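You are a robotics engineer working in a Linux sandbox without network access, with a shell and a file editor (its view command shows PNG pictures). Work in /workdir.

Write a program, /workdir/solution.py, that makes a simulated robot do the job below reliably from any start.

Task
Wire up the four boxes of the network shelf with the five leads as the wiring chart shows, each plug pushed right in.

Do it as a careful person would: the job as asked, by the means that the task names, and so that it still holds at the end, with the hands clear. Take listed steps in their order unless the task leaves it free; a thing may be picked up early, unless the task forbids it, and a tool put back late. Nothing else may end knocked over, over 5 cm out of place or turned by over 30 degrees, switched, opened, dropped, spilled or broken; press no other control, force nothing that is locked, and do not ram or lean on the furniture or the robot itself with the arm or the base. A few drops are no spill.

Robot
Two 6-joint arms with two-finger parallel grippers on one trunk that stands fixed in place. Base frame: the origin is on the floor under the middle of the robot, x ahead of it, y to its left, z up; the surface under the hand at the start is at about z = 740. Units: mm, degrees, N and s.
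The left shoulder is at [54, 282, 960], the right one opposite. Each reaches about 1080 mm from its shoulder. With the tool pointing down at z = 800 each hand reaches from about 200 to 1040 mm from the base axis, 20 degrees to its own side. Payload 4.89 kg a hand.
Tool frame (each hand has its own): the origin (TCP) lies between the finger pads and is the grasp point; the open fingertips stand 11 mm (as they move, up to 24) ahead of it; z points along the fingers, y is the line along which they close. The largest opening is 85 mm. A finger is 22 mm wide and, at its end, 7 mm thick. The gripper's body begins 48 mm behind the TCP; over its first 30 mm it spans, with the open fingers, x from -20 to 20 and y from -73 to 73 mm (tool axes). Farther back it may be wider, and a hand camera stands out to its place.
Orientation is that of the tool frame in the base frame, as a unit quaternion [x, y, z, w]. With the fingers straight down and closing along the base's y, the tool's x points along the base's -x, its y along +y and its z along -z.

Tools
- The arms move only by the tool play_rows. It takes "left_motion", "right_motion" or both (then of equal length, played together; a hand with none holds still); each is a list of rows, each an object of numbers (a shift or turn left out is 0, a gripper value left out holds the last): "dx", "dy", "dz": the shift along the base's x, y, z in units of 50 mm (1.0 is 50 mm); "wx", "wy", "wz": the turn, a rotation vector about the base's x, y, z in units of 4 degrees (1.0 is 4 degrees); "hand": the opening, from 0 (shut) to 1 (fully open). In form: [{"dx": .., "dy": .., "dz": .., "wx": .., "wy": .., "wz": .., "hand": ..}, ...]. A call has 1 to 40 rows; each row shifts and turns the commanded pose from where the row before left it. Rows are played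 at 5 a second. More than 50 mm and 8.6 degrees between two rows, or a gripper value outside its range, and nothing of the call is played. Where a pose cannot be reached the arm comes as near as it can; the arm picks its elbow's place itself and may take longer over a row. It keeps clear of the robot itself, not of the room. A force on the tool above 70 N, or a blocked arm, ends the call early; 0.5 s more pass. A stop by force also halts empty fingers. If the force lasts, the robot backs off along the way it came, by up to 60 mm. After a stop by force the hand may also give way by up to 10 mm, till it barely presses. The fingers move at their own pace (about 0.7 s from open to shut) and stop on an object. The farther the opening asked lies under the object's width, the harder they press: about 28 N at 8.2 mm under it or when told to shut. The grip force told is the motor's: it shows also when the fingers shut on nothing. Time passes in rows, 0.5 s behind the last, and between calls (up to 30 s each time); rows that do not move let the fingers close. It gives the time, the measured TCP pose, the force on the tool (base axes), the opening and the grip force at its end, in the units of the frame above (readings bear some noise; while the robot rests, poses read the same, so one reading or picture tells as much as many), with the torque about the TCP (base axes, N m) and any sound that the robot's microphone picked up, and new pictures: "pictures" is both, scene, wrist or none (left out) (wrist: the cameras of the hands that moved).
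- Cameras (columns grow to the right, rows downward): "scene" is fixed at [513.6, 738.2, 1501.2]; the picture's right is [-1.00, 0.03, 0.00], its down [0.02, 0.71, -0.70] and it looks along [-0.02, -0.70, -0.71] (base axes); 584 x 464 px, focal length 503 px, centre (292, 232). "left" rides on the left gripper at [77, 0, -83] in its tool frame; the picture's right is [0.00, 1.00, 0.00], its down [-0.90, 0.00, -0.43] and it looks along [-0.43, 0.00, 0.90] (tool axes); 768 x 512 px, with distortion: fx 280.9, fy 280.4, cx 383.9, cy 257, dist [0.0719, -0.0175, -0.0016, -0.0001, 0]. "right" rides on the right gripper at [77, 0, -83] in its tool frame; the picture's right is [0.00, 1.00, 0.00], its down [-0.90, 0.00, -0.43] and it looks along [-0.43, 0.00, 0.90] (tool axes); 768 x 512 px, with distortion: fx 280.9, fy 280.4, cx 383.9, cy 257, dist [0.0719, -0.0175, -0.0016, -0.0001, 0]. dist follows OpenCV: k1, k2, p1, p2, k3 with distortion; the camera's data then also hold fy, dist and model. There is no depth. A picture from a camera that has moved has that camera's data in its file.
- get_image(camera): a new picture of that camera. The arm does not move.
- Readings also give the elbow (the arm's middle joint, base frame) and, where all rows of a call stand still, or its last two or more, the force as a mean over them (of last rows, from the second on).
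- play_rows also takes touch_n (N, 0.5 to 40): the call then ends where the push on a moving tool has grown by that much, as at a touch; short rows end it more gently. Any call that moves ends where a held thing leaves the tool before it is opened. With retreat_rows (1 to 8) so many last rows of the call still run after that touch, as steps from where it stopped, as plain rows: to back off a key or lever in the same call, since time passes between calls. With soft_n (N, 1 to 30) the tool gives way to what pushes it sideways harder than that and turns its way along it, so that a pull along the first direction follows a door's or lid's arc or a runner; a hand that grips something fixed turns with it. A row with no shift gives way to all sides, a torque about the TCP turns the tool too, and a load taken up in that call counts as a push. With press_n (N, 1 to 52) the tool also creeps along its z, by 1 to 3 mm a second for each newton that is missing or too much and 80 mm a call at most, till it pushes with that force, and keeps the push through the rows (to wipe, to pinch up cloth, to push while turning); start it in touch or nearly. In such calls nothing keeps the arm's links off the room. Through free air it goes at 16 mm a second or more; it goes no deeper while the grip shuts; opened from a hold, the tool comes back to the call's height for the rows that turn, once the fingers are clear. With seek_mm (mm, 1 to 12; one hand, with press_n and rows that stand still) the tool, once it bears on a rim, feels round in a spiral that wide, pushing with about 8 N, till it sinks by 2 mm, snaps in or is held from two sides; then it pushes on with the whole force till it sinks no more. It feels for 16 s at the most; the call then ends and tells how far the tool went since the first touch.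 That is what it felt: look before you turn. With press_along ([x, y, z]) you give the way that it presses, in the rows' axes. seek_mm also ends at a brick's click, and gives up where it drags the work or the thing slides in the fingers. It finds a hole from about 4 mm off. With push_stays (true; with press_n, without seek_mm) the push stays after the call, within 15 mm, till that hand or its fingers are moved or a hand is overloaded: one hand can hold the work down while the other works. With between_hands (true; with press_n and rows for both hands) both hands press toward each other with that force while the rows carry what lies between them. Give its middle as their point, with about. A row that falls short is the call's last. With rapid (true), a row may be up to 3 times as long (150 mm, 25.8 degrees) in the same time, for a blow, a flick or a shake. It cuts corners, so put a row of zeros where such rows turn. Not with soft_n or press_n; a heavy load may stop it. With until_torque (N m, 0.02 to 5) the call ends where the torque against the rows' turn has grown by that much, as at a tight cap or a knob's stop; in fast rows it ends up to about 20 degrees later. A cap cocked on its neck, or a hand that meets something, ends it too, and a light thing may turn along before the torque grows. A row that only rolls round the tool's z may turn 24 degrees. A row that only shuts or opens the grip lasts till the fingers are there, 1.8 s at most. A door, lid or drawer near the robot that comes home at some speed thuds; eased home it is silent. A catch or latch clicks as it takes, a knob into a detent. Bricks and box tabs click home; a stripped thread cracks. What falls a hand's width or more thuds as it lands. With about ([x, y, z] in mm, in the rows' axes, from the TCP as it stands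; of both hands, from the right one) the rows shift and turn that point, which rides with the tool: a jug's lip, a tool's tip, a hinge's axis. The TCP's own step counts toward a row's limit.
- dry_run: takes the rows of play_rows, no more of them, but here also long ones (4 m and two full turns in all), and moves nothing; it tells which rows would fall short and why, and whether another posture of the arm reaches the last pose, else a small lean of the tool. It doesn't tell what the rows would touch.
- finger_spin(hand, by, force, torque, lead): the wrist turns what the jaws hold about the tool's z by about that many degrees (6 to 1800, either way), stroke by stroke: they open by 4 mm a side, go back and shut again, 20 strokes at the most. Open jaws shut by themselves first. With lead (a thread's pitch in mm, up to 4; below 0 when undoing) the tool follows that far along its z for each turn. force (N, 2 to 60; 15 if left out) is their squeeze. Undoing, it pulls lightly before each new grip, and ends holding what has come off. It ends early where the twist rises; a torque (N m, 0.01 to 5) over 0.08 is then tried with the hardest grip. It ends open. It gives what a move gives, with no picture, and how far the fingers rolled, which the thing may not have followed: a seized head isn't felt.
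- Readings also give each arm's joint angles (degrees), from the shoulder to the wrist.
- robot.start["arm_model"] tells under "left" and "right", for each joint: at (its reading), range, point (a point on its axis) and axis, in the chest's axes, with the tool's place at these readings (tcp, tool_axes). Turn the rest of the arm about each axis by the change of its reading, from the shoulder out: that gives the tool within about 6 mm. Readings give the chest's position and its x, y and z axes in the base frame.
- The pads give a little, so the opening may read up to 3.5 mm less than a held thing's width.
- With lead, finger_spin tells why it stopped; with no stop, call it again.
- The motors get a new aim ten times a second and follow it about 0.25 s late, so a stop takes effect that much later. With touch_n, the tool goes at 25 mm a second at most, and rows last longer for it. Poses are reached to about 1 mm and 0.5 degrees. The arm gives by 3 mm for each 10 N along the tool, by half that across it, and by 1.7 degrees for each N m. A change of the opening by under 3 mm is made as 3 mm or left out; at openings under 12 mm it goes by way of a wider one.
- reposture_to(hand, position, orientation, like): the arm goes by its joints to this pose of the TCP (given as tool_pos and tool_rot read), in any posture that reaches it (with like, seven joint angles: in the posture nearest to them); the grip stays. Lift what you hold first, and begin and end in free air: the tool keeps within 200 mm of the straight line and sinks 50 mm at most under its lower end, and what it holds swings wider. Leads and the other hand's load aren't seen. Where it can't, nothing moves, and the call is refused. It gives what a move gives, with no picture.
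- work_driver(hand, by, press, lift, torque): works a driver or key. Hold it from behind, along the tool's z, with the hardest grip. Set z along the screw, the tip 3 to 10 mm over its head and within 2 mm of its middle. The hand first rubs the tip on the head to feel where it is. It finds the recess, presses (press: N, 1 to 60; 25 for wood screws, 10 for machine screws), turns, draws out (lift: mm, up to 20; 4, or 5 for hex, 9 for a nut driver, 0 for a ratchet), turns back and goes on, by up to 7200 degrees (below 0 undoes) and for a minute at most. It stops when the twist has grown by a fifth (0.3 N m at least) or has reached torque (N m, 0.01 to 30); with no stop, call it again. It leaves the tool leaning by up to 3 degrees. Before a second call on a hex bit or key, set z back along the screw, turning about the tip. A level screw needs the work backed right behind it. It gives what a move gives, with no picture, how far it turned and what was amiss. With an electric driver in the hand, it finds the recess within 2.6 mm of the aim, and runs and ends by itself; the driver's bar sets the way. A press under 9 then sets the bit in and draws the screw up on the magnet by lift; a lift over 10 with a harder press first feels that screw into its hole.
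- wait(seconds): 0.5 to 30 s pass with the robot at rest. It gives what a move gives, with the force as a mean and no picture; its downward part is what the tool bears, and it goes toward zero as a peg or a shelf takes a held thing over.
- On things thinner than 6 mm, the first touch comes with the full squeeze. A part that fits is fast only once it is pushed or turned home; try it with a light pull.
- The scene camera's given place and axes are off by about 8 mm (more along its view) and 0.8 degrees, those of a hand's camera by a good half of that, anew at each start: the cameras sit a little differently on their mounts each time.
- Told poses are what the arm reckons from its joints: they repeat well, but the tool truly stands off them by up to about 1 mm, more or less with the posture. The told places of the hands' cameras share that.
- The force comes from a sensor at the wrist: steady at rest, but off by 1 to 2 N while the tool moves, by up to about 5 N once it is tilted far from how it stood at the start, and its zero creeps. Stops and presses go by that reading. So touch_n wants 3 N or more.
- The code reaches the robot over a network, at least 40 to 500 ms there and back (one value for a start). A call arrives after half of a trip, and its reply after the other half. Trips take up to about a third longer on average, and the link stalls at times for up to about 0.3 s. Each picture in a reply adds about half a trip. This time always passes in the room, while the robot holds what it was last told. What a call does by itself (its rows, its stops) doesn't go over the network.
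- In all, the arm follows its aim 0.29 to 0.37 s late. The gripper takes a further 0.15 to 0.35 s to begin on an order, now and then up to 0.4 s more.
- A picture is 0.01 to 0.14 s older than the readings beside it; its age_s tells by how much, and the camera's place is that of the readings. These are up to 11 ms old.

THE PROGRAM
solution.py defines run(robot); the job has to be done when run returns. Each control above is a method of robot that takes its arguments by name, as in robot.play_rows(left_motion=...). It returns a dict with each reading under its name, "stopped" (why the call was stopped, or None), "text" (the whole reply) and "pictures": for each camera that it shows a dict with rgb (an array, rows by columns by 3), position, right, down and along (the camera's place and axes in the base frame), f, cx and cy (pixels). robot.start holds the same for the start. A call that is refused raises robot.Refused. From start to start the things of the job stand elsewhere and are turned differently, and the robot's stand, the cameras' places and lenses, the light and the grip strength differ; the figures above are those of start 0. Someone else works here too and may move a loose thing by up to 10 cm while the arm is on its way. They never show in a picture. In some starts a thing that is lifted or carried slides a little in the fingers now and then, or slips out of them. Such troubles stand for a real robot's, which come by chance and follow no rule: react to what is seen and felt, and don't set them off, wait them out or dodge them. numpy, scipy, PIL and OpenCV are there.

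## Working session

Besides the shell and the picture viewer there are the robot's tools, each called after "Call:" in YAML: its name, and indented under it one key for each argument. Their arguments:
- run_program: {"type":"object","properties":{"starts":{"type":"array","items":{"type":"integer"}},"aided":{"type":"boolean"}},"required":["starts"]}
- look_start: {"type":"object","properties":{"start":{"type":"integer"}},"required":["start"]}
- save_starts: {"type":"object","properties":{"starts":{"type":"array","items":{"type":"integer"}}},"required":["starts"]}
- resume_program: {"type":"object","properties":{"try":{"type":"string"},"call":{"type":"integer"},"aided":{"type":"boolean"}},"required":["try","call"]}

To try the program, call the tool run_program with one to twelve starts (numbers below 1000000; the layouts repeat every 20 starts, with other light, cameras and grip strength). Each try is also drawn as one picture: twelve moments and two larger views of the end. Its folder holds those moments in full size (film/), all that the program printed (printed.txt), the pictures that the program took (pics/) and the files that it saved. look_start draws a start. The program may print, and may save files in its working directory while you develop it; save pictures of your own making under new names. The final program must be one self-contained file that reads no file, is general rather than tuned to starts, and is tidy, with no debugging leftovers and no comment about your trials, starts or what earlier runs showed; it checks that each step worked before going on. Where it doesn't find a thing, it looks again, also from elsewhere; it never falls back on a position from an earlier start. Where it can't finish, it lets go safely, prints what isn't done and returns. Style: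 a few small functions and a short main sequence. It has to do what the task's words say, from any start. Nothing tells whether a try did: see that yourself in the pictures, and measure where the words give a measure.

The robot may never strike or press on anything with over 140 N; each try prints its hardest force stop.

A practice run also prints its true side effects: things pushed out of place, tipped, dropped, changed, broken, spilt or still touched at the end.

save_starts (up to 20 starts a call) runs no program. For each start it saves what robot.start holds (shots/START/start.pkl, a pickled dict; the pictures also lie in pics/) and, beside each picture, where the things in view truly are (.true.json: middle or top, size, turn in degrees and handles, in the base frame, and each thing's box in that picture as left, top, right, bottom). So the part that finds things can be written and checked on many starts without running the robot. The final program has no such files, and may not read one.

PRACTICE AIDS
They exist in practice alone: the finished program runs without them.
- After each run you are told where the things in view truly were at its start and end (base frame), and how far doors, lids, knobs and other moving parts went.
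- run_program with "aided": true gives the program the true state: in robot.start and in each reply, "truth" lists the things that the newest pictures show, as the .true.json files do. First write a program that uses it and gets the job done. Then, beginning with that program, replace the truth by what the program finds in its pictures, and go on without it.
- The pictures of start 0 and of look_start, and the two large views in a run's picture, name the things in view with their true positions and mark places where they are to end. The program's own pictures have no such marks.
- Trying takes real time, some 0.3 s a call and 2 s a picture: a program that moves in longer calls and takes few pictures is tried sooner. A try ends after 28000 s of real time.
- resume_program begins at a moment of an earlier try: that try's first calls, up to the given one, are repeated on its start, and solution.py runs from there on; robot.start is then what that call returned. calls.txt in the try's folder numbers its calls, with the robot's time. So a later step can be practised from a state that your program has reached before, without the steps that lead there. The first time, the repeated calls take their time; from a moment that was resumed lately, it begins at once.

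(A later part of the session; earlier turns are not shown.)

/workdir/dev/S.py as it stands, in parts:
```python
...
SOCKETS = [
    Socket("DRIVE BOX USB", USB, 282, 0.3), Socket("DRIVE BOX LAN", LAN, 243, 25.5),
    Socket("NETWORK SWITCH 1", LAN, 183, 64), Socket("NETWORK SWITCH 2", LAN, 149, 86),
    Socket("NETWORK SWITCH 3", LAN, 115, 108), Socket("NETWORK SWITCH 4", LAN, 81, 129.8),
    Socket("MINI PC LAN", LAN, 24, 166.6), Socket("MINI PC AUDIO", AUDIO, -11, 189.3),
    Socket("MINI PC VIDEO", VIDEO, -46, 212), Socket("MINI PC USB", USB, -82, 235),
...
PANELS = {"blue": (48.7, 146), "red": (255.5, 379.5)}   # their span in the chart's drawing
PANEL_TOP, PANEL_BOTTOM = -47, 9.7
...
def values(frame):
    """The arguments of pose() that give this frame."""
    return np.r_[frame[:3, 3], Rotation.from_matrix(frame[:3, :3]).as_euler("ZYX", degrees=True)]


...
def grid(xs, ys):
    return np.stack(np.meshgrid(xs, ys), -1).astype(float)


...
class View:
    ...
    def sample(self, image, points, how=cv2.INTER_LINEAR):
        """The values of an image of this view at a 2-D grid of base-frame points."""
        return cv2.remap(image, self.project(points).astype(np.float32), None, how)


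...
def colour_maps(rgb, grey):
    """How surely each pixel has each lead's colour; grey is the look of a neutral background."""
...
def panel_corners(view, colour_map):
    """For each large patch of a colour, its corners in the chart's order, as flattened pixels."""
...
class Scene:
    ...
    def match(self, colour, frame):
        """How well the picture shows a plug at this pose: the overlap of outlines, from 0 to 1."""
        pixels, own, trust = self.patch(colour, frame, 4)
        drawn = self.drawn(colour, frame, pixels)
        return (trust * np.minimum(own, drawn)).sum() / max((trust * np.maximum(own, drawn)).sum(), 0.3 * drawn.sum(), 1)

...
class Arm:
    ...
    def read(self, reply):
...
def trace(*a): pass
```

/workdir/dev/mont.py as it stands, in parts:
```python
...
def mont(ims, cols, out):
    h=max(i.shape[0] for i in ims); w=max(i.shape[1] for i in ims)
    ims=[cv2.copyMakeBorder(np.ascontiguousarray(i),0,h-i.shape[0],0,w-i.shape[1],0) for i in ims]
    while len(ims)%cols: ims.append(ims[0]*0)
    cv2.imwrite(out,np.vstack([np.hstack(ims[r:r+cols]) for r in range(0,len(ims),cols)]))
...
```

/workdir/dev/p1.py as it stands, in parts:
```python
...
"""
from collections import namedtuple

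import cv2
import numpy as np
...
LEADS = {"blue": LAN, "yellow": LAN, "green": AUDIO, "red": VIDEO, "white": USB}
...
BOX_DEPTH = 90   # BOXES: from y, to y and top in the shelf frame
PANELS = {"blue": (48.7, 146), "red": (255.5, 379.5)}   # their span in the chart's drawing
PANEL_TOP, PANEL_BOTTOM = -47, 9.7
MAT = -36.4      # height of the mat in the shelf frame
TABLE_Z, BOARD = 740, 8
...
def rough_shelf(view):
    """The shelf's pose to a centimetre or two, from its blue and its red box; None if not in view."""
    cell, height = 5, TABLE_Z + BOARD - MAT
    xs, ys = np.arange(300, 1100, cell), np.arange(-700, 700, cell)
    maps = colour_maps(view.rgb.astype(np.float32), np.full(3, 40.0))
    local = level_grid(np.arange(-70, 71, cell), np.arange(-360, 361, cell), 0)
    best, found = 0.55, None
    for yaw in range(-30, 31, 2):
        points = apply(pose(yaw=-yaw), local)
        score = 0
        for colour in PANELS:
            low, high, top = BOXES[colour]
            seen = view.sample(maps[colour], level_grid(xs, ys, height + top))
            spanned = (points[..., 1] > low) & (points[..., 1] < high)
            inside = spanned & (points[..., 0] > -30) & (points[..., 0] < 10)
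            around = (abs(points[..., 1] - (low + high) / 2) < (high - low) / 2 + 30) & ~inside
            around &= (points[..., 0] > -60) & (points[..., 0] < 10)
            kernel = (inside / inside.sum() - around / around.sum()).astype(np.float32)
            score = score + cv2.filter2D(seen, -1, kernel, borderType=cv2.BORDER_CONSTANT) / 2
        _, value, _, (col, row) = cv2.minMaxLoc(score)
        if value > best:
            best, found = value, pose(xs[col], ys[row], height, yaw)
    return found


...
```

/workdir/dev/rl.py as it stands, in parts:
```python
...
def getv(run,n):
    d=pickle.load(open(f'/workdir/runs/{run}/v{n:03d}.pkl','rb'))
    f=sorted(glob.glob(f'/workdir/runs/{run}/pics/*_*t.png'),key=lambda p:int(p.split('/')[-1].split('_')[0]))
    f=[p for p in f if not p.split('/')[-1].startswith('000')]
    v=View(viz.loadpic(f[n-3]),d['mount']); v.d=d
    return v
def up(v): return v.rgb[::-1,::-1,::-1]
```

```bash
cd /workdir/dev && cat p2.py
```

```text
# ---------------------------------------------------------------- the plugs

Plug = namedtuple("Plug", "colour pose match")


def ring(x, width, height, is_round):
    if is_round:
        turn = np.arange(10) * np.pi / 5
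        return np.c_[np.full(10, x), width / 2 * np.cos(turn), height / 2 * np.sin(turn)]
    return np.array([[x, a * (width / 2 - cut), b * (height / 2 - 0.7 + cut)]
                     for a in (1, -1) for b in (1, -1) for cut in (0, 0.7)])


def plug_parts(kind):
    """The corners of a plug's convex parts: body, sleeve, start of the cord and nose."""
    size, is_round, tail = (kind.width, kind.height), kind == AUDIO, -HALF_BODY - SLEEVE
    return [np.r_[ring(HALF_BODY - 0.2, *size, is_round), ring(0.2 - HALF_BODY, *size, is_round)],
            np.r_[ring(-HALF_BODY, 7.4, 7.4, True), ring(tail, 5.4, 5.4, True)],
            np.r_[ring(tail, 4, 4, True), ring(tail - 8, 4, 4, True)],
            np.r_[ring(HALF_BODY, *kind.nose_size, is_round), ring(HALF_BODY + kind.nose, *kind.nose_size, is_round)]]


def outside(view, corners, pixels):
    """How far pixels lie outside the outline of a convex part (below 0 within it)."""
    hull = cv2.convexHull(view.project(corners).astype(np.float32), returnPoints=False)[:, 0]
    hull = view.project(corners[hull])
    sides = np.roll(hull, -1, 0) - hull
    normals = sides[:, ::-1] * [1, -1] / (norm(sides, axis=1, keepdims=True) + 1e-9)
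    return (pixels @ normals.T - (hull * normals).sum(1)).max(1)


class Scene:
    """A view of the mat, sorted into the leads' colours."""

    def __init__(self, view, shelf):
        self.view, self.shelf = view, shelf
        points = apply(shelf, level_grid(np.arange(-220, -20, 4), np.arange(-330, 331, 4), MAT))
        shown = view.sees(points, 2) & (view.project(points)[..., 1] < view.picture["cy"])
        grey = np.median(view.sample(view.rgb, points)[shown], 0) if shown.any() else np.full(3, 50.0)
        self.maps = colour_maps(cv2.GaussianBlur(view.rgb.astype(np.float32), (0, 0), 0.5), np.maximum(grey, 10))

    def before_box(self, pixels, colour):
        """Which pixels have a box behind them that may look like a lead of this colour."""
        local = inv(self.shelf)
        eye, rays = apply(local, self.view.position), self.view.rays(pixels) @ local[:3, :3].T
        hits = eye + rays * ((MAT - eye[2]) / np.minimum(rays[:, 2], -1e-3))[:, None]
        if colour not in PANELS:
            return np.zeros(len(pixels), bool)
        at_front = eye[1] - eye[0] * rays[:, 1] / np.maximum(rays[:, 0], 1e-3)
        return (hits[:, 0] > -2) & (at_front > BOXES[colour][0] - 25) & (at_front < BOXES[colour][1] + 25)

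    def patch(self, colour, frame, margin):
        """Pixels round a plug at this pose, their share of its colour, and the trust in each."""
        view, parts = self.view, plug_parts(LEADS[colour])
        corners = apply(frame, np.r_[parts[0], parts[1]])
        margin = margin * view.matrix[0, 0] / norm(frame[:3, 3] - view.position)
        spots = view.project(corners)
        low = np.maximum(spots.min(0) - margin, 0).astype(int)
        high = np.minimum(spots.max(0) + margin + 1, view.rgb.shape[1::-1]).astype(int)
        pixels = grid(np.arange(low[0], high[0]), np.arange(low[1], high[1])).reshape(-1, 2)
        pixels = pixels[outside(view, corners, pixels) < margin]
        if not len(pixels):
            return pixels, np.zeros(0), np.zeros(0)
        cols, rows = pixels.T.astype(int)
        others = np.max([m[rows, cols] for c, m in self.maps.items() if c != colour], axis=0)
        own = self.maps[colour][rows, cols]
        trust = np.where(self.before_box(pixels, colour), 0, 1 - others * (1 - own))
        if colour == "white":   # the metal nose may shine white
            trust *= outside(view, apply(frame, parts[3]), pixels) > 1
        return pixels, own, trust

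    def drawn(self, colour, frame, pixels):
        """How much of each pixel a plug at this pose would cover."""
        gaps = [outside(self.view, apply(frame, part), pixels) for part in plug_parts(LEADS[colour])[:3]]
        return np.clip(0.6 - np.min(gaps, axis=0) / 2, 0, 1)

    def match(self, colour, frame):
        """How well the picture shows a plug at this pose: the overlap of outlines, from 0 to 1."""
        pixels, own, trust = self.patch(colour, frame, 4)
        drawn = self.drawn(colour, frame, pixels)
        return (trust * np.minimum(own, drawn)).sum() / max((trust * np.maximum(own, drawn)).sum(), 0.3 * drawn.sum(), 1)

    def fit(self, colour, frame, leeway):
        """Fit a plug's outline; leeway tells how far each value of pose() is expected to be off."""
        leeway = np.array(leeway, float)
        free = np.flatnonzero(leeway)
        nudges = np.diag([0.2, 0.2, 0.2, 0.7, 0.7, 0.7])[free]
        change = np.zeros(6)
        for margin in (7, 4):
            pixels, own, trust = self.patch(colour, frame @ pose(*change), margin)

            def misses(c):
                return np.r_[trust * (self.drawn(colour, frame @ pose(*c), pixels) - own), 2 * c[free] / leeway[free]]

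            now = misses(change)
            for _ in range(8):
                slopes = np.array([misses(change + nudge) - now for nudge in nudges]).T
                step = -np.linalg.lstsq(slopes, now, rcond=None)[0] @ nudges
                trials = [(misses(change + gain * step), change + gain * step) for gain in (0.4, 1, 2.5)]
                miss, better = min(trials, key=lambda trial: norm(trial[0]))
                if norm(miss) > 0.999 * norm(now):
                    break
                now, change = miss, better
        frame = frame @ pose(*change)
        return Plug(colour, frame, self.match(colour, frame))

    def erase(self, colour, frame):
        """Take a plug that is accounted for out of its colour's map."""
        for part in plug_parts(LEADS[colour])[:3]:
            hull = cv2.convexHull(np.round(self.view.project(apply(frame, part))).astype(np.int32))
            cv2.fillConvexPoly(self.maps[colour], hull, 0)
            cv2.polylines(self.maps[colour], [hull], True, 0, 3)

    def fit_lying(self, colour, spot):
        """The plug that lies on the mat at about this place (x, y in the shelf frame)."""
        kind = LEADS[colour]
        guesses = [self.shelf @ pose(*spot, MAT + kind.height / 2, yaw) for yaw in range(0, 360, 20)]
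        guesses.sort(key=lambda guess: -self.match(colour, guess))
        ahead = guesses[0]
        fits = [self.fit(colour, guess, (8, 8, 0, 25, 0, 0)) for guess in (ahead, ahead @ pose(yaw=180))]
        flat = max(fits, key=lambda plug: plug.match)
        if kind != AUDIO:
            upright = self.fit(colour, flat.pose @ pose(z=(kind.width - kind.height) / 2, roll=90), (8, 0, 8, 0, 25, 0))
            if upright.match > flat.match + 0.02:
                return upright
        return flat

    def spots(self, colour, xs, ys):
        """Places on the mat where this colour is thicker than a cord, the likeliest first."""
        points = apply(self.shelf, level_grid(xs, ys, MAT + LEADS[colour].height / 2))
        own, every = (cv2.GaussianBlur(self.view.sample(m, points), (0, 0), 4)
                      for m in (self.maps[colour], np.max(list(self.maps.values()), axis=0)))
        thick = cv2.GaussianBlur(own + 0.6 * (every - own), (0, 0), 2) * (own > 0.35)
        rows, cols = np.nonzero((thick == cv2.dilate(thick, np.ones((21, 21)))) & (thick > 0.5))
        return [(xs[cols[i]], ys[rows[i]]) for i in np.argsort(-thick[rows, cols])]

    def loose_plugs(self, colour, xs=np.arange(-300, -8), ys=np.arange(-440, 440)):
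        """The plugs of a colour that lie within these bounds of the shelf frame, the clearest first."""
        found = []
        for spot in self.spots(colour, xs, ys)[:5]:
            plug = self.fit_lying(colour, spot)
            if plug.match > 0.6 and all(norm((plug.pose - p.pose)[:3, 3]) > 10 for p in found):
                found.append(plug)
        return sorted(found, key=lambda plug: -plug.match)
```

```bash
cd /workdir/dev && cat p3.py && echo ------- && cat hook.py && echo ------ && cat build.sh && echo ----- && cat rl.py viz.py mont.py; ls /workdir /workdir/runs /workdir/dev
```

```text
# ---------------------------------------------------------------- the arms

class Arm:
    """One arm, with what its own camera has measured: its mount and the shelf's pose."""

    def __init__(self, robot, side):
        self.robot, self.side = robot, side
        self.sign = 1 if side == "left" else -1
        self.mount, self.shelf, self.calibrated = np.zeros(6), None, False
        self.read(robot.start)

    def read(self, reply):
        self.tool = np.eye(4)
        self.tool[:3, :3] = Rotation.from_quat(reply[self.side + "_tool_rot"]).as_matrix()
        self.tool[:3, 3] = reply[self.side + "_tool_pos"]
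        self.force = np.array(reply[self.side + "_wrist_force"], float)
        self.opening = reply[self.side + "_opening"]
        self.stopped = reply.get("stopped")
        self.snapped = "snap" in str(reply.get("heard", ""))

    def play(self, rows, **options):
        self.read(self.robot.play_rows(**{self.side + "_motion": rows}, **options))

    def move(self, target, opening=None, speed=200, guard=None):
        """Go straight to a tool pose; guard is the growth in force that stops it. True if it got there."""
        shift = target[:3, 3] - self.tool[:3, 3]
        turn = Rotation.from_matrix(target[:3, :3] @ self.tool[:3, :3].T).as_rotvec(degrees=True)
        count = int(np.ceil(max(norm(shift) * 5 / speed, norm(turn) / 7.5, 1)))
        row = dict(zip(("dx", "dy", "dz", "wx", "wy", "wz"), (np.r_[shift / 50, turn / 4] / count).tolist()))
        if opening is not None:
            row["hand"] = opening / 85
        rows = [row] * count + [{"dx": 0.0}]
        for first in range(0, len(rows), 40):
            self.play(rows[first:first + 40], **({"touch_n": guard} if guard else {}))
            if self.stopped:
                return False
        return norm(target[:3, 3] - self.tool[:3, 3]) < 5

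    def travel(self, target, opening=None):
        """Go to a tool pose with an empty hand, over the top of everything on the table."""
        safe = TABLE_Z + 150
        if norm(target[:2, 3] - self.tool[:2, 3]) > 10:
            if self.tool[2, 3] < safe - 5:
                self.move(shifted(self.tool, z=safe - self.tool[2, 3]))
            if target[2, 3] < safe:
                self.move(shifted(target, z=safe - target[2, 3]), opening)
        return self.move(target, opening)

    def grip(self, opening):
        self.play([{"hand": opening / 85}])

    def look(self):
        return View(self.robot.get_image(camera=self.side)["pictures"][self.side], self.mount)

    def park(self):
        self.travel(hand_pose(430, self.sign * 480, TABLE_Z + 300), 85)


# ---------------------------------------------------------------- looking round

def find_shelf(arm):
    """Look over the table, from one place after another, till the shelf shows."""
    for x, y, tilt in ((350, 40, 30), (450, 200, 30), (300, -40, 15), (450, -40, 40)):
        arm.travel(eye_pose(x, arm.sign * y, TABLE_Z + 330, tilt), 85)
        shelf = rough_shelf(arm.look())
        if shelf is not None:
            return shelf
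    raise GiveUp("the shelf was not found")


def calibrate(arm, shelf):
    """Measure the shelf and the camera's mount together, from views with the hand turned many ways."""
    for middle in (110, 60, 170):
        middle *= arm.sign
        arm.travel(shelf @ eye_pose(-165, middle, 95, 40), 85)
        views = [arm.look()]
        shelf = search_row(views[0], shelf)
        for x, y, z, tilt, yaw, roll in ((-150, 60, 85, 38, -30, 0), (-150, 0, 95, 35, 0, 25), (-150, -60, 85, 38, 30, 0),
                                         (-150, 0, 95, 35, 0, -25), (-135, 0, 100, 8, 0, 0)):
            arm.move(shelf @ eye_pose(x, middle + y, z, tilt, yaw, roll))
            views.append(arm.look())
        fitted, mount, counts = fit_shelf([view.picture for view in views], shelf, arm.mount, 1)
        trace("calibrate", arm.side, values(fitted)[:4], mount, counts)
        if sorted(counts)[1] >= 3 and abs(mount[:3]).max() < 20:
            arm.shelf, arm.mount, arm.calibrated = fitted, mount, True
            return
        shelf = find_shelf(arm)
    raise GiveUp("the sockets could not be measured")


def find_wiring(arm, shelf):
    """Read the chart that stands behind the boxes: the colour of lead for each socket that gets one."""
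    for x, y, z, tilt in ((-10, 60, 210, 58), (-100, 60, 230, 58), (-50, -60, 220, 55), (-50, 180, 220, 55),
                          (30, 40, 240, 48), (-180, 0, 260, 55)):
        arm.travel(shelf @ eye_pose(x, y, z, tilt), 85)
        wiring = read_chart(arm.look())
        if wiring:
            return wiring
    raise GiveUp("the wiring chart could not be read")


def seat(shelf, socket, short=0):
    """The pose of a plug in its socket, or short of that by so much."""
    return shelf @ pose(-HALF_BODY - short, socket.y)


def survey(arm, wiring, plugged):
    """All the plugs that lie on the mat, with their poses in the shelf frame."""
    arm.travel(arm.shelf @ eye_pose(-165, 30 * arm.sign, 250))
    scene = Scene(arm.look(), arm.shelf)
    for socket in plugged:
        trace("  seated", socket.name, round(scene.match(wiring[socket], seat(arm.shelf, socket)), 2))
        scene.erase(wiring[socket], seat(arm.shelf, socket))
    plugs = []
    for colour in LEADS:
        wanted = 2 - sum(wiring[socket] == colour for socket in plugged)
        if wanted:
            plugs += [p._replace(pose=inv(arm.shelf) @ p.pose) for p in scene.loose_plugs(colour)[:wanted]]
    trace("survey", *[f"{p.colour} {values(p.pose)[[0, 1, 3, 5]].round()} {p.match:.2f};" for p in plugs])
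    return plugs


def choose(plugs, wiring, plugged):
    """The next plug and its socket: one whose cord will not hang over plugs that still lie on the mat."""
    options = []
    for colour in LEADS:
        sockets = [s for s in wiring if wiring[s] == colour and s not in plugged]
        own = sorted((p for p in plugs if p.colour == colour), key=lambda p: -p.pose[1, 3])
        if len(own) < len(sockets):
            sockets.sort(key=lambda s: min([abs(s.y - p.pose[1, 3]) for p in own], default=0))
        for plug, socket in zip(own, sockets):
            covered = sum(np.exp(-((p.pose[1, 3] - socket.y) / 22) ** 2) for p in plugs if p is not plug)
            options.append((covered + abs(socket.y - plug.pose[1, 3]) / 2000, plug, socket))
    return min(options, key=lambda option: option[0])[1:] if options else None


# ---------------------------------------------------------------- handling a plug

def grasp_pose(plug_pose, mat_z):
    """The tool pose that takes a lying plug by its body, with the fingertips just clear of the mat."""
    x, y, z, yaw = values(plug_pose)[:4]
    tilt = np.radians(TILT)
    height = mat_z + 1.3 + FINGER_REACH * np.cos(tilt) + FINGER_HALF * np.sin(tilt)
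    return pose(x, y, height, yaw) @ hand_pose(-3.5 - (height - z) * np.tan(tilt), 0, 0, TILT)


def pick(arm, plug, plugged, wiring):
    """Look at a plug from close by and grip it. Gives its pose in the tool frame, or None."""
    kind, mat_z = LEADS[plug.colour], arm.shelf[2, 3] + MAT
    grasp = grasp_pose(arm.shelf @ plug.pose, mat_z)
    arm.travel(shifted(grasp, z=45), kind.width + 14)
    scene = Scene(arm.look(), arm.shelf)
    x, y = plug.pose[:2, 3].round()
    seen = scene.loose_plugs(plug.colour, np.arange(x - 25, x + 25), np.arange(y - 25, y + 25))
    if not seen:
        trace("  not seen from close by")
        return None
    plug = seen[0]
    trace("  close", values(inv(arm.shelf) @ plug.pose), round(plug.match, 2))
    grasp = grasp_pose(plug.pose, mat_z)
    arm.move(shifted(grasp, z=20))
    arm.move(grasp, speed=25, guard=4)
    arm.grip(0)
    trace("  grip", arm.opening, arm.stopped, (arm.tool - grasp)[:3, 3])
    if abs(arm.opening - kind.width) > 1.1:
        let_go(arm, kind)
        return None
    held = inv(arm.tool) @ plug.pose
    ahead = held[:3, 0] * [1, 0, 1] / norm(held[:3, 0] * [1, 0, 1])
    held[:3, :3] = np.c_[ahead, [0, 1, 0], np.cross(ahead, [0, 1, 0])]
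    held[1, 3] = 0
    return held


def let_go(arm, kind):
    arm.grip(kind.width + 9)
    arm.move(shifted(arm.tool, z=50), speed=100)


def connect(arm, plug, socket, plugged, wiring):
    """Take a plug to its socket and push it in. True once it has snapped home."""
    kind = socket.kind
    held = pick(arm, plug, plugged, wiring)
    if held is None:
        return False
    arm.move(shifted(arm.tool, z=55), speed=80)
    arm.move(shifted(seat(arm.shelf, socket, 70), z=22) @ inv(held), speed=100)
    trace("  carried", arm.opening, arm.stopped, arm.force)
    if abs(arm.opening - kind.width) > 1.5:
        arm.look()
        return False
    scene = Scene(arm.look(), arm.shelf)
    seen = scene.fit(plug.colour, arm.tool @ held, (3, 1, 3, 0, 10, 0))
    trace("  in hand", values(inv(arm.tool @ held) @ seen.pose), round(seen.match, 2), round(scene.match(plug.colour, arm.tool @ held), 2))
    arm.move(seat(arm.shelf, socket, kind.nose + 12) @ inv(held), speed=60)
    arm.move(seat(arm.shelf, socket, kind.nose + 3) @ inv(held), speed=25)
    trace("  before", values(inv(seat(arm.shelf, socket)) @ arm.tool @ held), arm.opening)
    arm.look()
    arm.play([{"dx": 0.0}] * 5, press_n=19, press_along=arm.shelf[:3, 0].tolist(), seek_mm=4)
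    trace("  after", values(inv(seat(arm.shelf, socket)) @ arm.tool @ held), arm.opening, arm.snapped, arm.stopped)
    snapped = arm.snapped
    if not snapped:
        arm.look()
        arm.move(seat(arm.shelf, socket, 60) @ inv(held), speed=60)
        arm.move(shifted(seat(arm.shelf, socket, 60), z=MAT + kind.height / 2 + 1) @ inv(held), speed=25, guard=4)
    let_go(arm, kind)
    return snapped


def run(robot):
    left, right = Arm(robot, "left"), Arm(robot, "right")
    right.park()
    arm, plugged = left, set()
    shelf = find_shelf(arm)
    trace("rough", values(shelf))
    wiring = find_wiring(arm, shelf)
    trace({s.name: c for s, c in wiring.items()})
    calibrate(arm, shelf)
    for _ in range(16):
        if len(plugged) == len(wiring):
            break
        choice = choose(survey(arm, wiring, plugged), wiring, plugged)
        if not choice:
            continue
        plug, socket = choice
        best = left if apply(arm.shelf, [0, (socket.y + plug.pose[1, 3]) / 2, 0])[1] > 0 else right
        if best is not arm:
            arm.park()
            if not best.calibrated:
                calibrate(best, arm.shelf)
            arm = best
        trace("JOB", arm.side, plug.colour, socket.name)
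        if connect(arm, plug, socket, plugged, wiring):
            plugged.add(socket)
    survey(arm, wiring, plugged)
    for y in (180, -30, -240):
        if (arm.shelf[1, 3] + y) * arm.sign < -120:
            arm.park()
            arm = left if arm is right else right
        arm.travel(arm.shelf @ eye_pose(-25, y, 185))
        arm.look()
    arm.park()
    print("plugged", len(plugged))
-------


_LOG = open("log.txt", "w")
np.set_printoptions(precision=1, suppress=True, linewidth=250)
_STATE = {"n": 0, "t": 0, "pic": 2}
def trace(*a):
    print(f"[{_STATE['n']} {_STATE['t']:.0f}s p{_STATE['pic']}]", *a, file=_LOG, flush=True)
_run = run
class _Spy:
    def __init__(self, robot):
        self._r, self.start, self.Refused = robot, robot.start, robot.Refused
    def __getattr__(self, name):
        def call(**kw):
            import pickle
            r = getattr(self._r, name)(**kw)
            _STATE["n"] += 1; _STATE["t"] = r.get("time_s", _STATE["t"])
            if r.get("stopped") and "seek_mm" not in kw: trace("   STOP", r["stopped"][:150])
            if r.get("heard") and "seek_mm" not in kw: trace("   HEARD", r["heard"])
            return r
        return call
_look = Arm.look
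def _spy_look(self):
    import pickle
    v = _look(self); _STATE["pic"] += 1
    pickle.dump(dict(side=self.side, tool=self.tool, mount=self.mount, shelf=self.shelf, opening=self.opening, call=_STATE["n"]), open(f"v{_STATE['pic']:03d}.pkl", "wb"))
    return v
Arm.look = _spy_look
def run(robot):
    _run(_Spy(robot))
_rc = read_chart
def read_chart(view):
    w = _rc(view)
    if not w:
        trace("CHART NOT READ")
        w = {SOCKETS[i]: c for i, c in {1: "blue", 4: "blue", 2: "yellow", 6: "yellow", 7: "green", 12: "green", 8: "red", 14: "red", 9: "white", 13: "white"}.items()}
    return w
------
cd /workdir; cat dev/p1.py dev/p2.py dev/p3.py > dev/S.py; cat dev/S.py dev/hook.py > solution.py; echo 'def trace(*a): pass' >> dev/S.py
-----
import sys,glob,pickle; sys.path.insert(0,'/workdir/dev')
import S,viz,mont
from S import *
np.set_printoptions(precision=1,suppress=True,linewidth=200)
def getv(run,n):
    d=pickle.load(open(f'/workdir/runs/{run}/v{n:03d}.pkl','rb'))
    f=sorted(glob.glob(f'/workdir/runs/{run}/pics/*_*t.png'),key=lambda p:int(p.split('/')[-1].split('_')[0]))
    f=[p for p in f if not p.split('/')[-1].startswith('000')]
    v=View(viz.loadpic(f[n-3]),d['mount']); v.d=d
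    return v
def up(v): return v.rgb[::-1,::-1,::-1]
import cv2, numpy as np, json
def loadpic(path):
    d=json.load(open(path[:-4]+'.json')); d={k:(np.array(v) if isinstance(v,list) else v) for k,v in d.items()}
    d['rgb']=cv2.imread(path)[:,:,::-1].copy(); return d
def draw(S,view,plugs,scale=1,text=True):
    im=cv2.resize(view.rgb[:,:,::-1],None,fx=scale,fy=scale,interpolation=cv2.INTER_CUBIC)
    im=np.ascontiguousarray(im[::-1,::-1]); H,W=im.shape[:2]
    f=lambda px: np.array([W-1,H-1])-((px+.5)*scale-.5)
    for p in plugs:
        for part in S.plug_parts(S.LEADS[p.colour]):
            h=cv2.convexHull(f(view.project(S.apply(p.pose,part))).astype(np.float32))
            cv2.polylines(im,[(h*16).astype(np.int32)],True,(255,0,255),1,cv2.LINE_AA,4)
        if text: cv2.putText(im,f'{p.match:.2f}',tuple((f(view.project(p.pose[:3,3]))+[10,30]).astype(int)),0,.45,(255,255,0))
    return im
import sys, pickle, cv2, numpy as np
def load(p):
    if p.endswith('.pkl'):
        return pickle.load(open(p,'rb'))['pic']['rgb'][:,:,::-1]
    return cv2.imread(p)
def mont(ims, cols, out):
    h=max(i.shape[0] for i in ims); w=max(i.shape[1] for i in ims)
    ims=[cv2.copyMakeBorder(np.ascontiguousarray(i),0,h-i.shape[0],0,w-i.shape[1],0) for i in ims]
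    while len(ims)%cols: ims.append(ims[0]*0)
    cv2.imwrite(out,np.vstack([np.hstack(ims[r:r+cols]) for r in range(0,len(ims),cols)]))
if __name__=='__main__':
    out,cols=sys.argv[1],int(sys.argv[2])
    mont([load(p)[::-1,::-1] for p in sys.argv[3:]],cols,out)
/workdir:
dev
pics
runs
shots
solution.py
start0
tmp

/workdir/dev:
S.py
ba.py
base.py
build.sh
cam.py
hook.py
mont.py
p1.py
p2.py
p3.py
rl.py
viz.py

/workdir/runs:
002_start0
003_start0
003_start14
003_start5
004_start0
005_start0
006_start0
006_start11
006_start5
007_start0
```

```bash
cd /workdir && cat > tmp/c1.py <<'E'
import sys; sys.path.insert(0,'/workdir/dev')
from rl import *
ims=[]
for run in ('006_start0','006_start5','006_start11'):
    v=getv(run,4)
    rgb=v.rgb.astype(np.float32)
    maps=colour_maps(rgb,np.full(3,40.))
    drawn = np.array([[[a, PANEL_TOP], [b, PANEL_TOP], [b, PANEL_BOTTOM], [a, PANEL_BOTTOM]] for a, b in PANELS.values()]).reshape(-1, 2)
    reds=list(panel_corners(v,maps['red'])); blues=list(panel_corners(v,maps['blue']))
    print(run,len(reds),len(blues))
    for b in blues:
        for r in reds:
            seen=np.r_[b,r]; warp=cv2.findHomography(drawn,seen)[0]
            print(norm(cv2.perspectiveTransform(seen[None], inv(warp))[0] - drawn, axis=1))
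    m=np.dstack([maps['blue'],maps['green'],maps['red']])*255
    ims+= [up(v),m.astype(np.uint8)[::-1,::-1]]
mont.mont(ims,2,'tmp/a.png')
E
python3 tmp/c1.py
```

```text
006_start0 1 1
[ 2.3  2.  10.   8.2  5.7  2.2  0.9  1.6]
006_start5 1 1
[3.5 2.7 5.9 8.9 3.1 3.5 0.6 3.2]
006_start11 1 1
[1.5 4.  2.  1.  3.1 1.2 1.  2.8]
```

View /workdir/tmp/a.png

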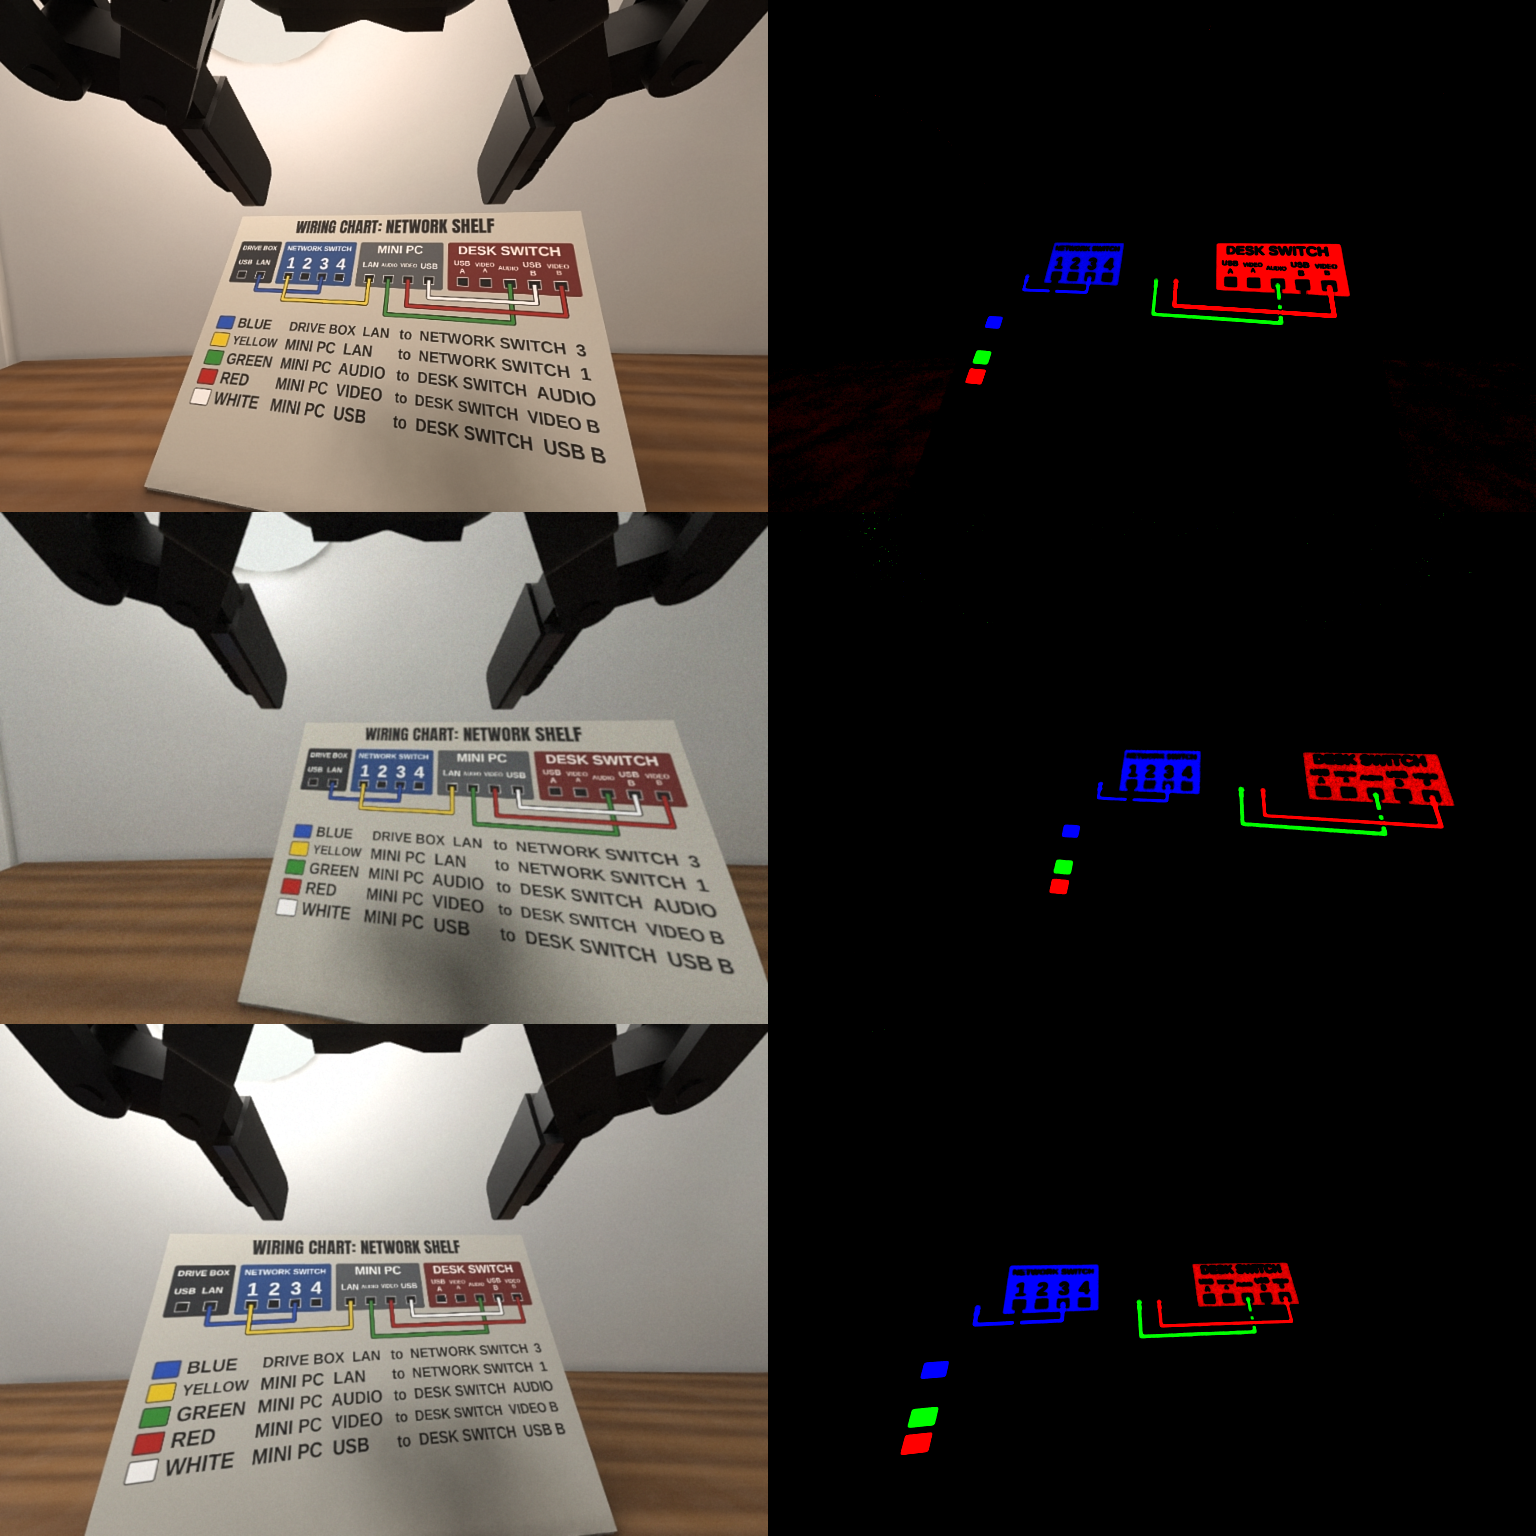

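```bash
cd /workdir && cat > tmp/c2.py <<'E'
import sys; sys.path.insert(0,'/workdir/dev')
from rl import *
ims=[]
PAN=[(-14,41),(48.7,146),(152,249.5),(255.5,379.5)]
xs,ys=np.arange(-30,396,.5),np.arange(-56,40,.5)
T=np.zeros((len(ys),len(xs)),np.float32)
for a,b in PAN: T[np.ix_((ys>PANEL_TOP)&(ys<PANEL_BOTTOM),(xs>a)&(xs<b))]=1
for run in ('006_start0','006_start5','006_start11'):
    v=getv(run,4)
    rgb=v.rgb.astype(np.float32)
    maps=colour_maps(rgb,np.full(3,40.))
    drawn = np.array([[[a, PANEL_TOP], [b, PANEL_TOP], [b, PANEL_BOTTOM], [a, PANEL_BOTTOM]] for a, b in PANELS.values()]).reshape(-1, 2)
    reds=list(panel_corners(v,maps['red'])); blues=list(panel_corners(v,maps['blue']))
    seen=np.r_[blues[0],reds[0]]; warp=cv2.findHomography(drawn,seen)[0]
    def look_at(xs, ys):
        flat = cv2.perspectiveTransform(grid(xs, ys), warp)
        return v.sample(rgb, np.dstack([flat, np.ones(flat.shape[:2])]) @ v.axes + v.position,cv2.INTER_CUBIC)
    im=look_at(xs,ys)
    dark=-cv2.morphologyEx(im.max(2),cv2.MORPH_OPEN,np.ones((7,7)))
    dark=-np.log(cv2.morphologyEx(im.mean(2),cv2.MORPH_OPEN,np.ones((9,9)))+60)
    cc,W=cv2.findTransformECC(T,dark,np.eye(3,dtype=np.float32),cv2.MOTION_HOMOGRAPHY,(3,60,1e-5),None,9)
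    print(cc)
    A=np.array([[.5,0,xs[0]],[0,.5,ys[0]],[0,0,1]])
    warp=warp@A@W@inv(A)
    x2,y2=np.arange(-30,396,.3),np.arange(-56,60,.3)
    im=look_at(x2,y2).clip(0,255).astype(np.uint8)[:,:,::-1].copy()
    for s in SOCKETS: cv2.circle(im,(int((s.chart_x+30)/.3),int(56/.3)),2,(255,0,255),-1)
    for a,b in PAN: cv2.rectangle(im,(int((a+30)/.3),int((56+PANEL_TOP)/.3)),(int((b+30)/.3),int((56+PANEL_BOTTOM)/.3)),(0,255,255),1)
    ims.append(im)
mont.mont(ims,1,'tmp/a.png')
E
python3 tmp/c2.py
```

```text
0.6902423867222912
0.6843533202464637
0.7131571983291464
```

View /workdir/tmp/a.png

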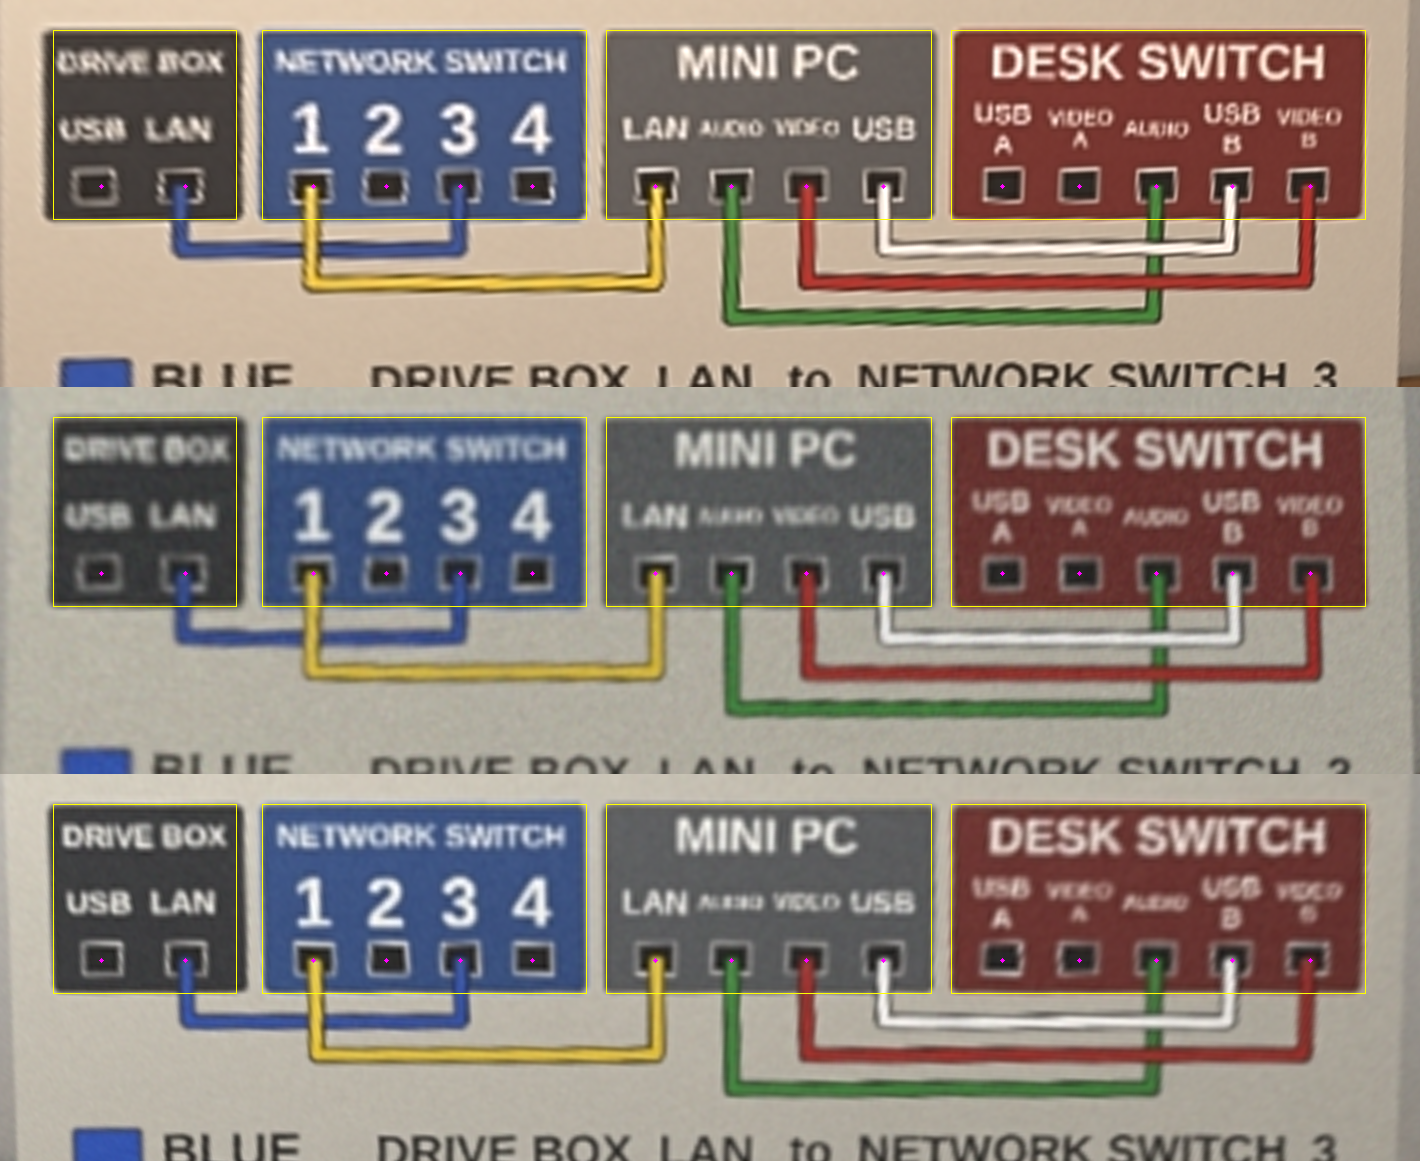

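```bash
cd /workdir && python3 - <<'E'
import re
s=open('dev/p1.py').read()
i=s.index('def read_chart(view)')
s=s[:i]+'''def chart_patch(view, warp, xs, ys):
    """A part of the chart's drawing, seen squarely."""
    flat = cv2.perspectiveTransform(grid(xs, ys), warp)
    points = np.dstack([flat, np.ones(flat.shape[:2])]) @ view.axes + view.position
    return view.sample(view.rgb, points).astype(np.float32)


def chart_warps(view):
    """Ways to lay the chart's drawing over the picture so that its four dark panels match."""
    maps = colour_maps(view.rgb.astype(np.float32), np.full(3, 40.0))
    xs, ys = np.arange(-30, 396, 0.5), np.arange(-56, 40, 0.5)
    cells = np.array([[0.5, 0, xs[0]], [0, 0.5, ys[0]], [0, 0, 1]])
    panels = np.outer((ys > PANEL_TOP) & (ys < PANEL_BOTTOM), sum((xs > a) & (xs < b) for a, b in PANELS.values()))
    drawn = np.array([[[a, PANEL_TOP], [b, PANEL_TOP], [b, PANEL_BOTTOM], [a, PANEL_BOTTOM]]
                      for a, b in (PANELS["blue"], PANELS["red"])]).reshape(-1, 2)
    for blue, red in product(panel_corners(view, maps["blue"]), panel_corners(view, maps["red"])):
        try:
            warp = cv2.findHomography(drawn, np.r_[blue, red])[0]
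            light = cv2.morphologyEx(chart_patch(view, warp, xs, ys).mean(2), cv2.MORPH_OPEN, np.ones((9, 9)))
            score, change = cv2.findTransformECC(panels.astype(np.float32), -np.log(light + 60), np.eye(3, dtype=np.float32),
                                                 cv2.MOTION_HOMOGRAPHY, (3, 80, 1e-5), None, 9)
        except cv2.error:
            continue
        if score > 0.55:
            yield warp @ cells @ change @ inv(cells)


def read_chart(view):
    """Which colour of lead the chart draws to each socket; None unless the reading is whole."""
    for warp in chart_warps(view):
        wiring = {}
        for socket in SOCKETS:
            paper = np.median(chart_patch(view, warp, socket.chart_x + np.arange(-12, 12), np.arange(12, 50)), (0, 1))
            stub = chart_patch(view, warp, socket.chart_x + np.arange(-3, 3.1, 0.5), np.arange(1, 15))
            share = {colour: wire.mean(0).max() for colour, wire in colour_maps(stub, paper * 0.36 + 1).items()}
            colour = max(share, key=share.get)
            trace(socket.name, colour, round(float(share[colour]), 2))
            if share[colour] > 0.72:
                wiring[socket] = colour
        if sorted(wiring.values()) == sorted(2 * list(LEADS)) and all(LEADS[c] == s.kind for s, c in wiring.items()):
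            return wiring
    return None
'''
s=s.replace('PANELS = {"blue": (48.7, 146), "red": (255.5, 379.5)}   # their span in the chart\'s drawing','PANELS = {"black": (-15.5, 42.5), "blue": (48.7, 146), "grey": (152, 249.5), "red": (255.5, 379.5)}   # in the chart')
s=s.replace('        for colour in PANELS:\n            low','        for colour in ("blue", "red"):\n            low')
s=s.replace('from collections import namedtuple\n','from collections import namedtuple\nfrom itertools import product\n')
open('dev/p1.py','w').write(s)
E
sh dev/build.sh; cat > tmp/c3.py <<'E'
import sys; sys.path.insert(0,'/workdir/dev')
from rl import *
out=[]
S.trace=lambda *a: out.append(f'{a[1][:2]}{a[2]:.2f}')
for run in ('006_start0','006_start5','006_start11'):
    out.clear(); w=read_chart(getv(run,4)); print(bool(w),*out)
E
python3 tmp/c3.py
```

```text
False wh0.34 bl1.00 ye0.42 wh0.35 bl1.00 bl0.36 ye0.81 gr1.00 re1.00 wh1.00 wh0.40 wh0.38 gr1.00 wh1.00 re1.00
False wh0.34 bl1.00 ye0.68 bl0.36 bl1.00 wh0.38 ye0.87 gr1.00 re1.00 wh1.00 wh0.32 wh0.32 gr1.00 wh1.00 re1.00
True wh0.37 bl1.00 ye0.98 wh0.38 bl1.00 wh0.43 ye0.88 gr1.00 re1.00 wh1.00 wh0.47 wh0.36 gr1.00 wh1.00 re1.00
```

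```bash
cd /workdir && python3 - <<'E'
s=open('dev/p1.py').read()
i=s.index('def read_chart(view)')
s=s[:i]+'''def read_chart(view):
    """Which colour of lead the chart draws to each socket; None unless the reading is clear."""
    for warp in chart_warps(view):
        stubs = {}
        for socket in SOCKETS:
            paper = np.median(chart_patch(view, warp, socket.chart_x + np.arange(-12, 12), np.arange(12, 50)), (0, 1))
            stubs[socket] = chart_patch(view, warp, socket.chart_x + np.arange(-3, 3.1, 0.5), np.arange(1, 15)) / (paper + 1)
        wiring = {}
        for colour, ink in INKS.items():
            misses = {s: (norm(stubs[s] - ink, axis=2) ** 2).mean(0).min() ** 0.5 for s in SOCKETS}
            trace(colour, *[f"{m:.2f}" for m in misses.values()])
            first, second, third = sorted(SOCKETS, key=misses.get)[:3]
            if misses[second] < 0.7 * misses[third] and first.kind == second.kind == LEADS[colour]:
                wiring[first] = wiring[second] = colour
        if len(wiring) == 2 * len(LEADS):
            return wiring
    return None
'''
s=s.replace('MAT = -36.4 ','INKS = {"blue": (0.3, 0.42, 0.85), "yellow": (1.05, 0.98, 0.45), "green": (0.35, 0.7, 0.36),\n        "red": (0.82, 0.26, 0.28), "white": (1.2, 1.2, 1.3)}   # the chart\'s lines, against its paper\nMAT = -36.4 ')
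open('dev/p1.py','w').write(s)
E
sh dev/build.sh; cat > tmp/c3.py <<'E'
import sys; sys.path.insert(0,'/workdir/dev')
from rl import *
S.trace=print
for run in ('006_start0','006_start5','006_start11'):
    w=read_chart(getv(run,4)); print(bool(w))
E
python3 tmp/c3.py
```

```text
blue 0.64 0.08 0.58 0.61 0.07 0.59 0.63 0.52 0.59 0.43 0.73 0.73 0.53 0.44 0.61
yellow 0.79 0.86 0.14 0.81 0.85 0.82 0.12 0.65 0.68 0.52 0.75 0.76 0.67 0.54 0.70
green 0.61 0.42 0.35 0.68 0.44 0.66 0.36 0.08 0.43 0.32 0.68 0.68 0.09 0.36 0.47
red 0.72 0.61 0.42 0.81 0.64 0.81 0.39 0.55 0.08 0.47 0.70 0.71 0.50 0.45 0.07
white 1.21 1.22 0.70 1.09 1.19 1.11 0.72 1.19 1.14 0.06 1.17 1.18 1.19 0.11 1.18
True
blue 0.60 0.07 0.56 0.57 0.05 0.57 0.63 0.49 0.57 0.44 0.68 0.68 0.51 0.45 0.59
yellow 0.75 0.79 0.07 0.80 0.84 0.77 0.06 0.71 0.70 0.52 0.73 0.72 0.68 0.50 0.73
green 0.57 0.42 0.36 0.64 0.46 0.63 0.40 0.06 0.46 0.39 0.63 0.62 0.07 0.40 0.47
red 0.69 0.62 0.43 0.78 0.67 0.77 0.46 0.56 0.07 0.55 0.65 0.65 0.51 0.49 0.05
white 1.17 1.17 0.83 1.11 1.18 1.06 0.85 1.19 1.19 0.07 1.18 1.17 1.22 0.07 1.26
True
blue 0.66 0.05 0.56 0.63 0.04 0.61 0.61 0.49 0.56 0.50 0.73 0.72 0.51 0.51 0.62
yellow 0.81 0.84 0.08 0.80 0.84 0.78 0.06 0.68 0.68 0.52 0.70 0.72 0.67 0.49 0.67
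green 0.64 0.42 0.32 0.69 0.45 0.68 0.37 0.07 0.45 0.48 0.71 0.67 0.11 0.48 0.48
red 0.74 0.61 0.42 0.82 0.66 0.82 0.43 0.55 0.09 0.62 0.74 0.69 0.52 0.57 0.08
white 1.21 1.19 0.84 1.07 1.12 1.04 0.83 1.11 1.11 0.08 1.07 1.15 1.19 0.11 1.09
True
```

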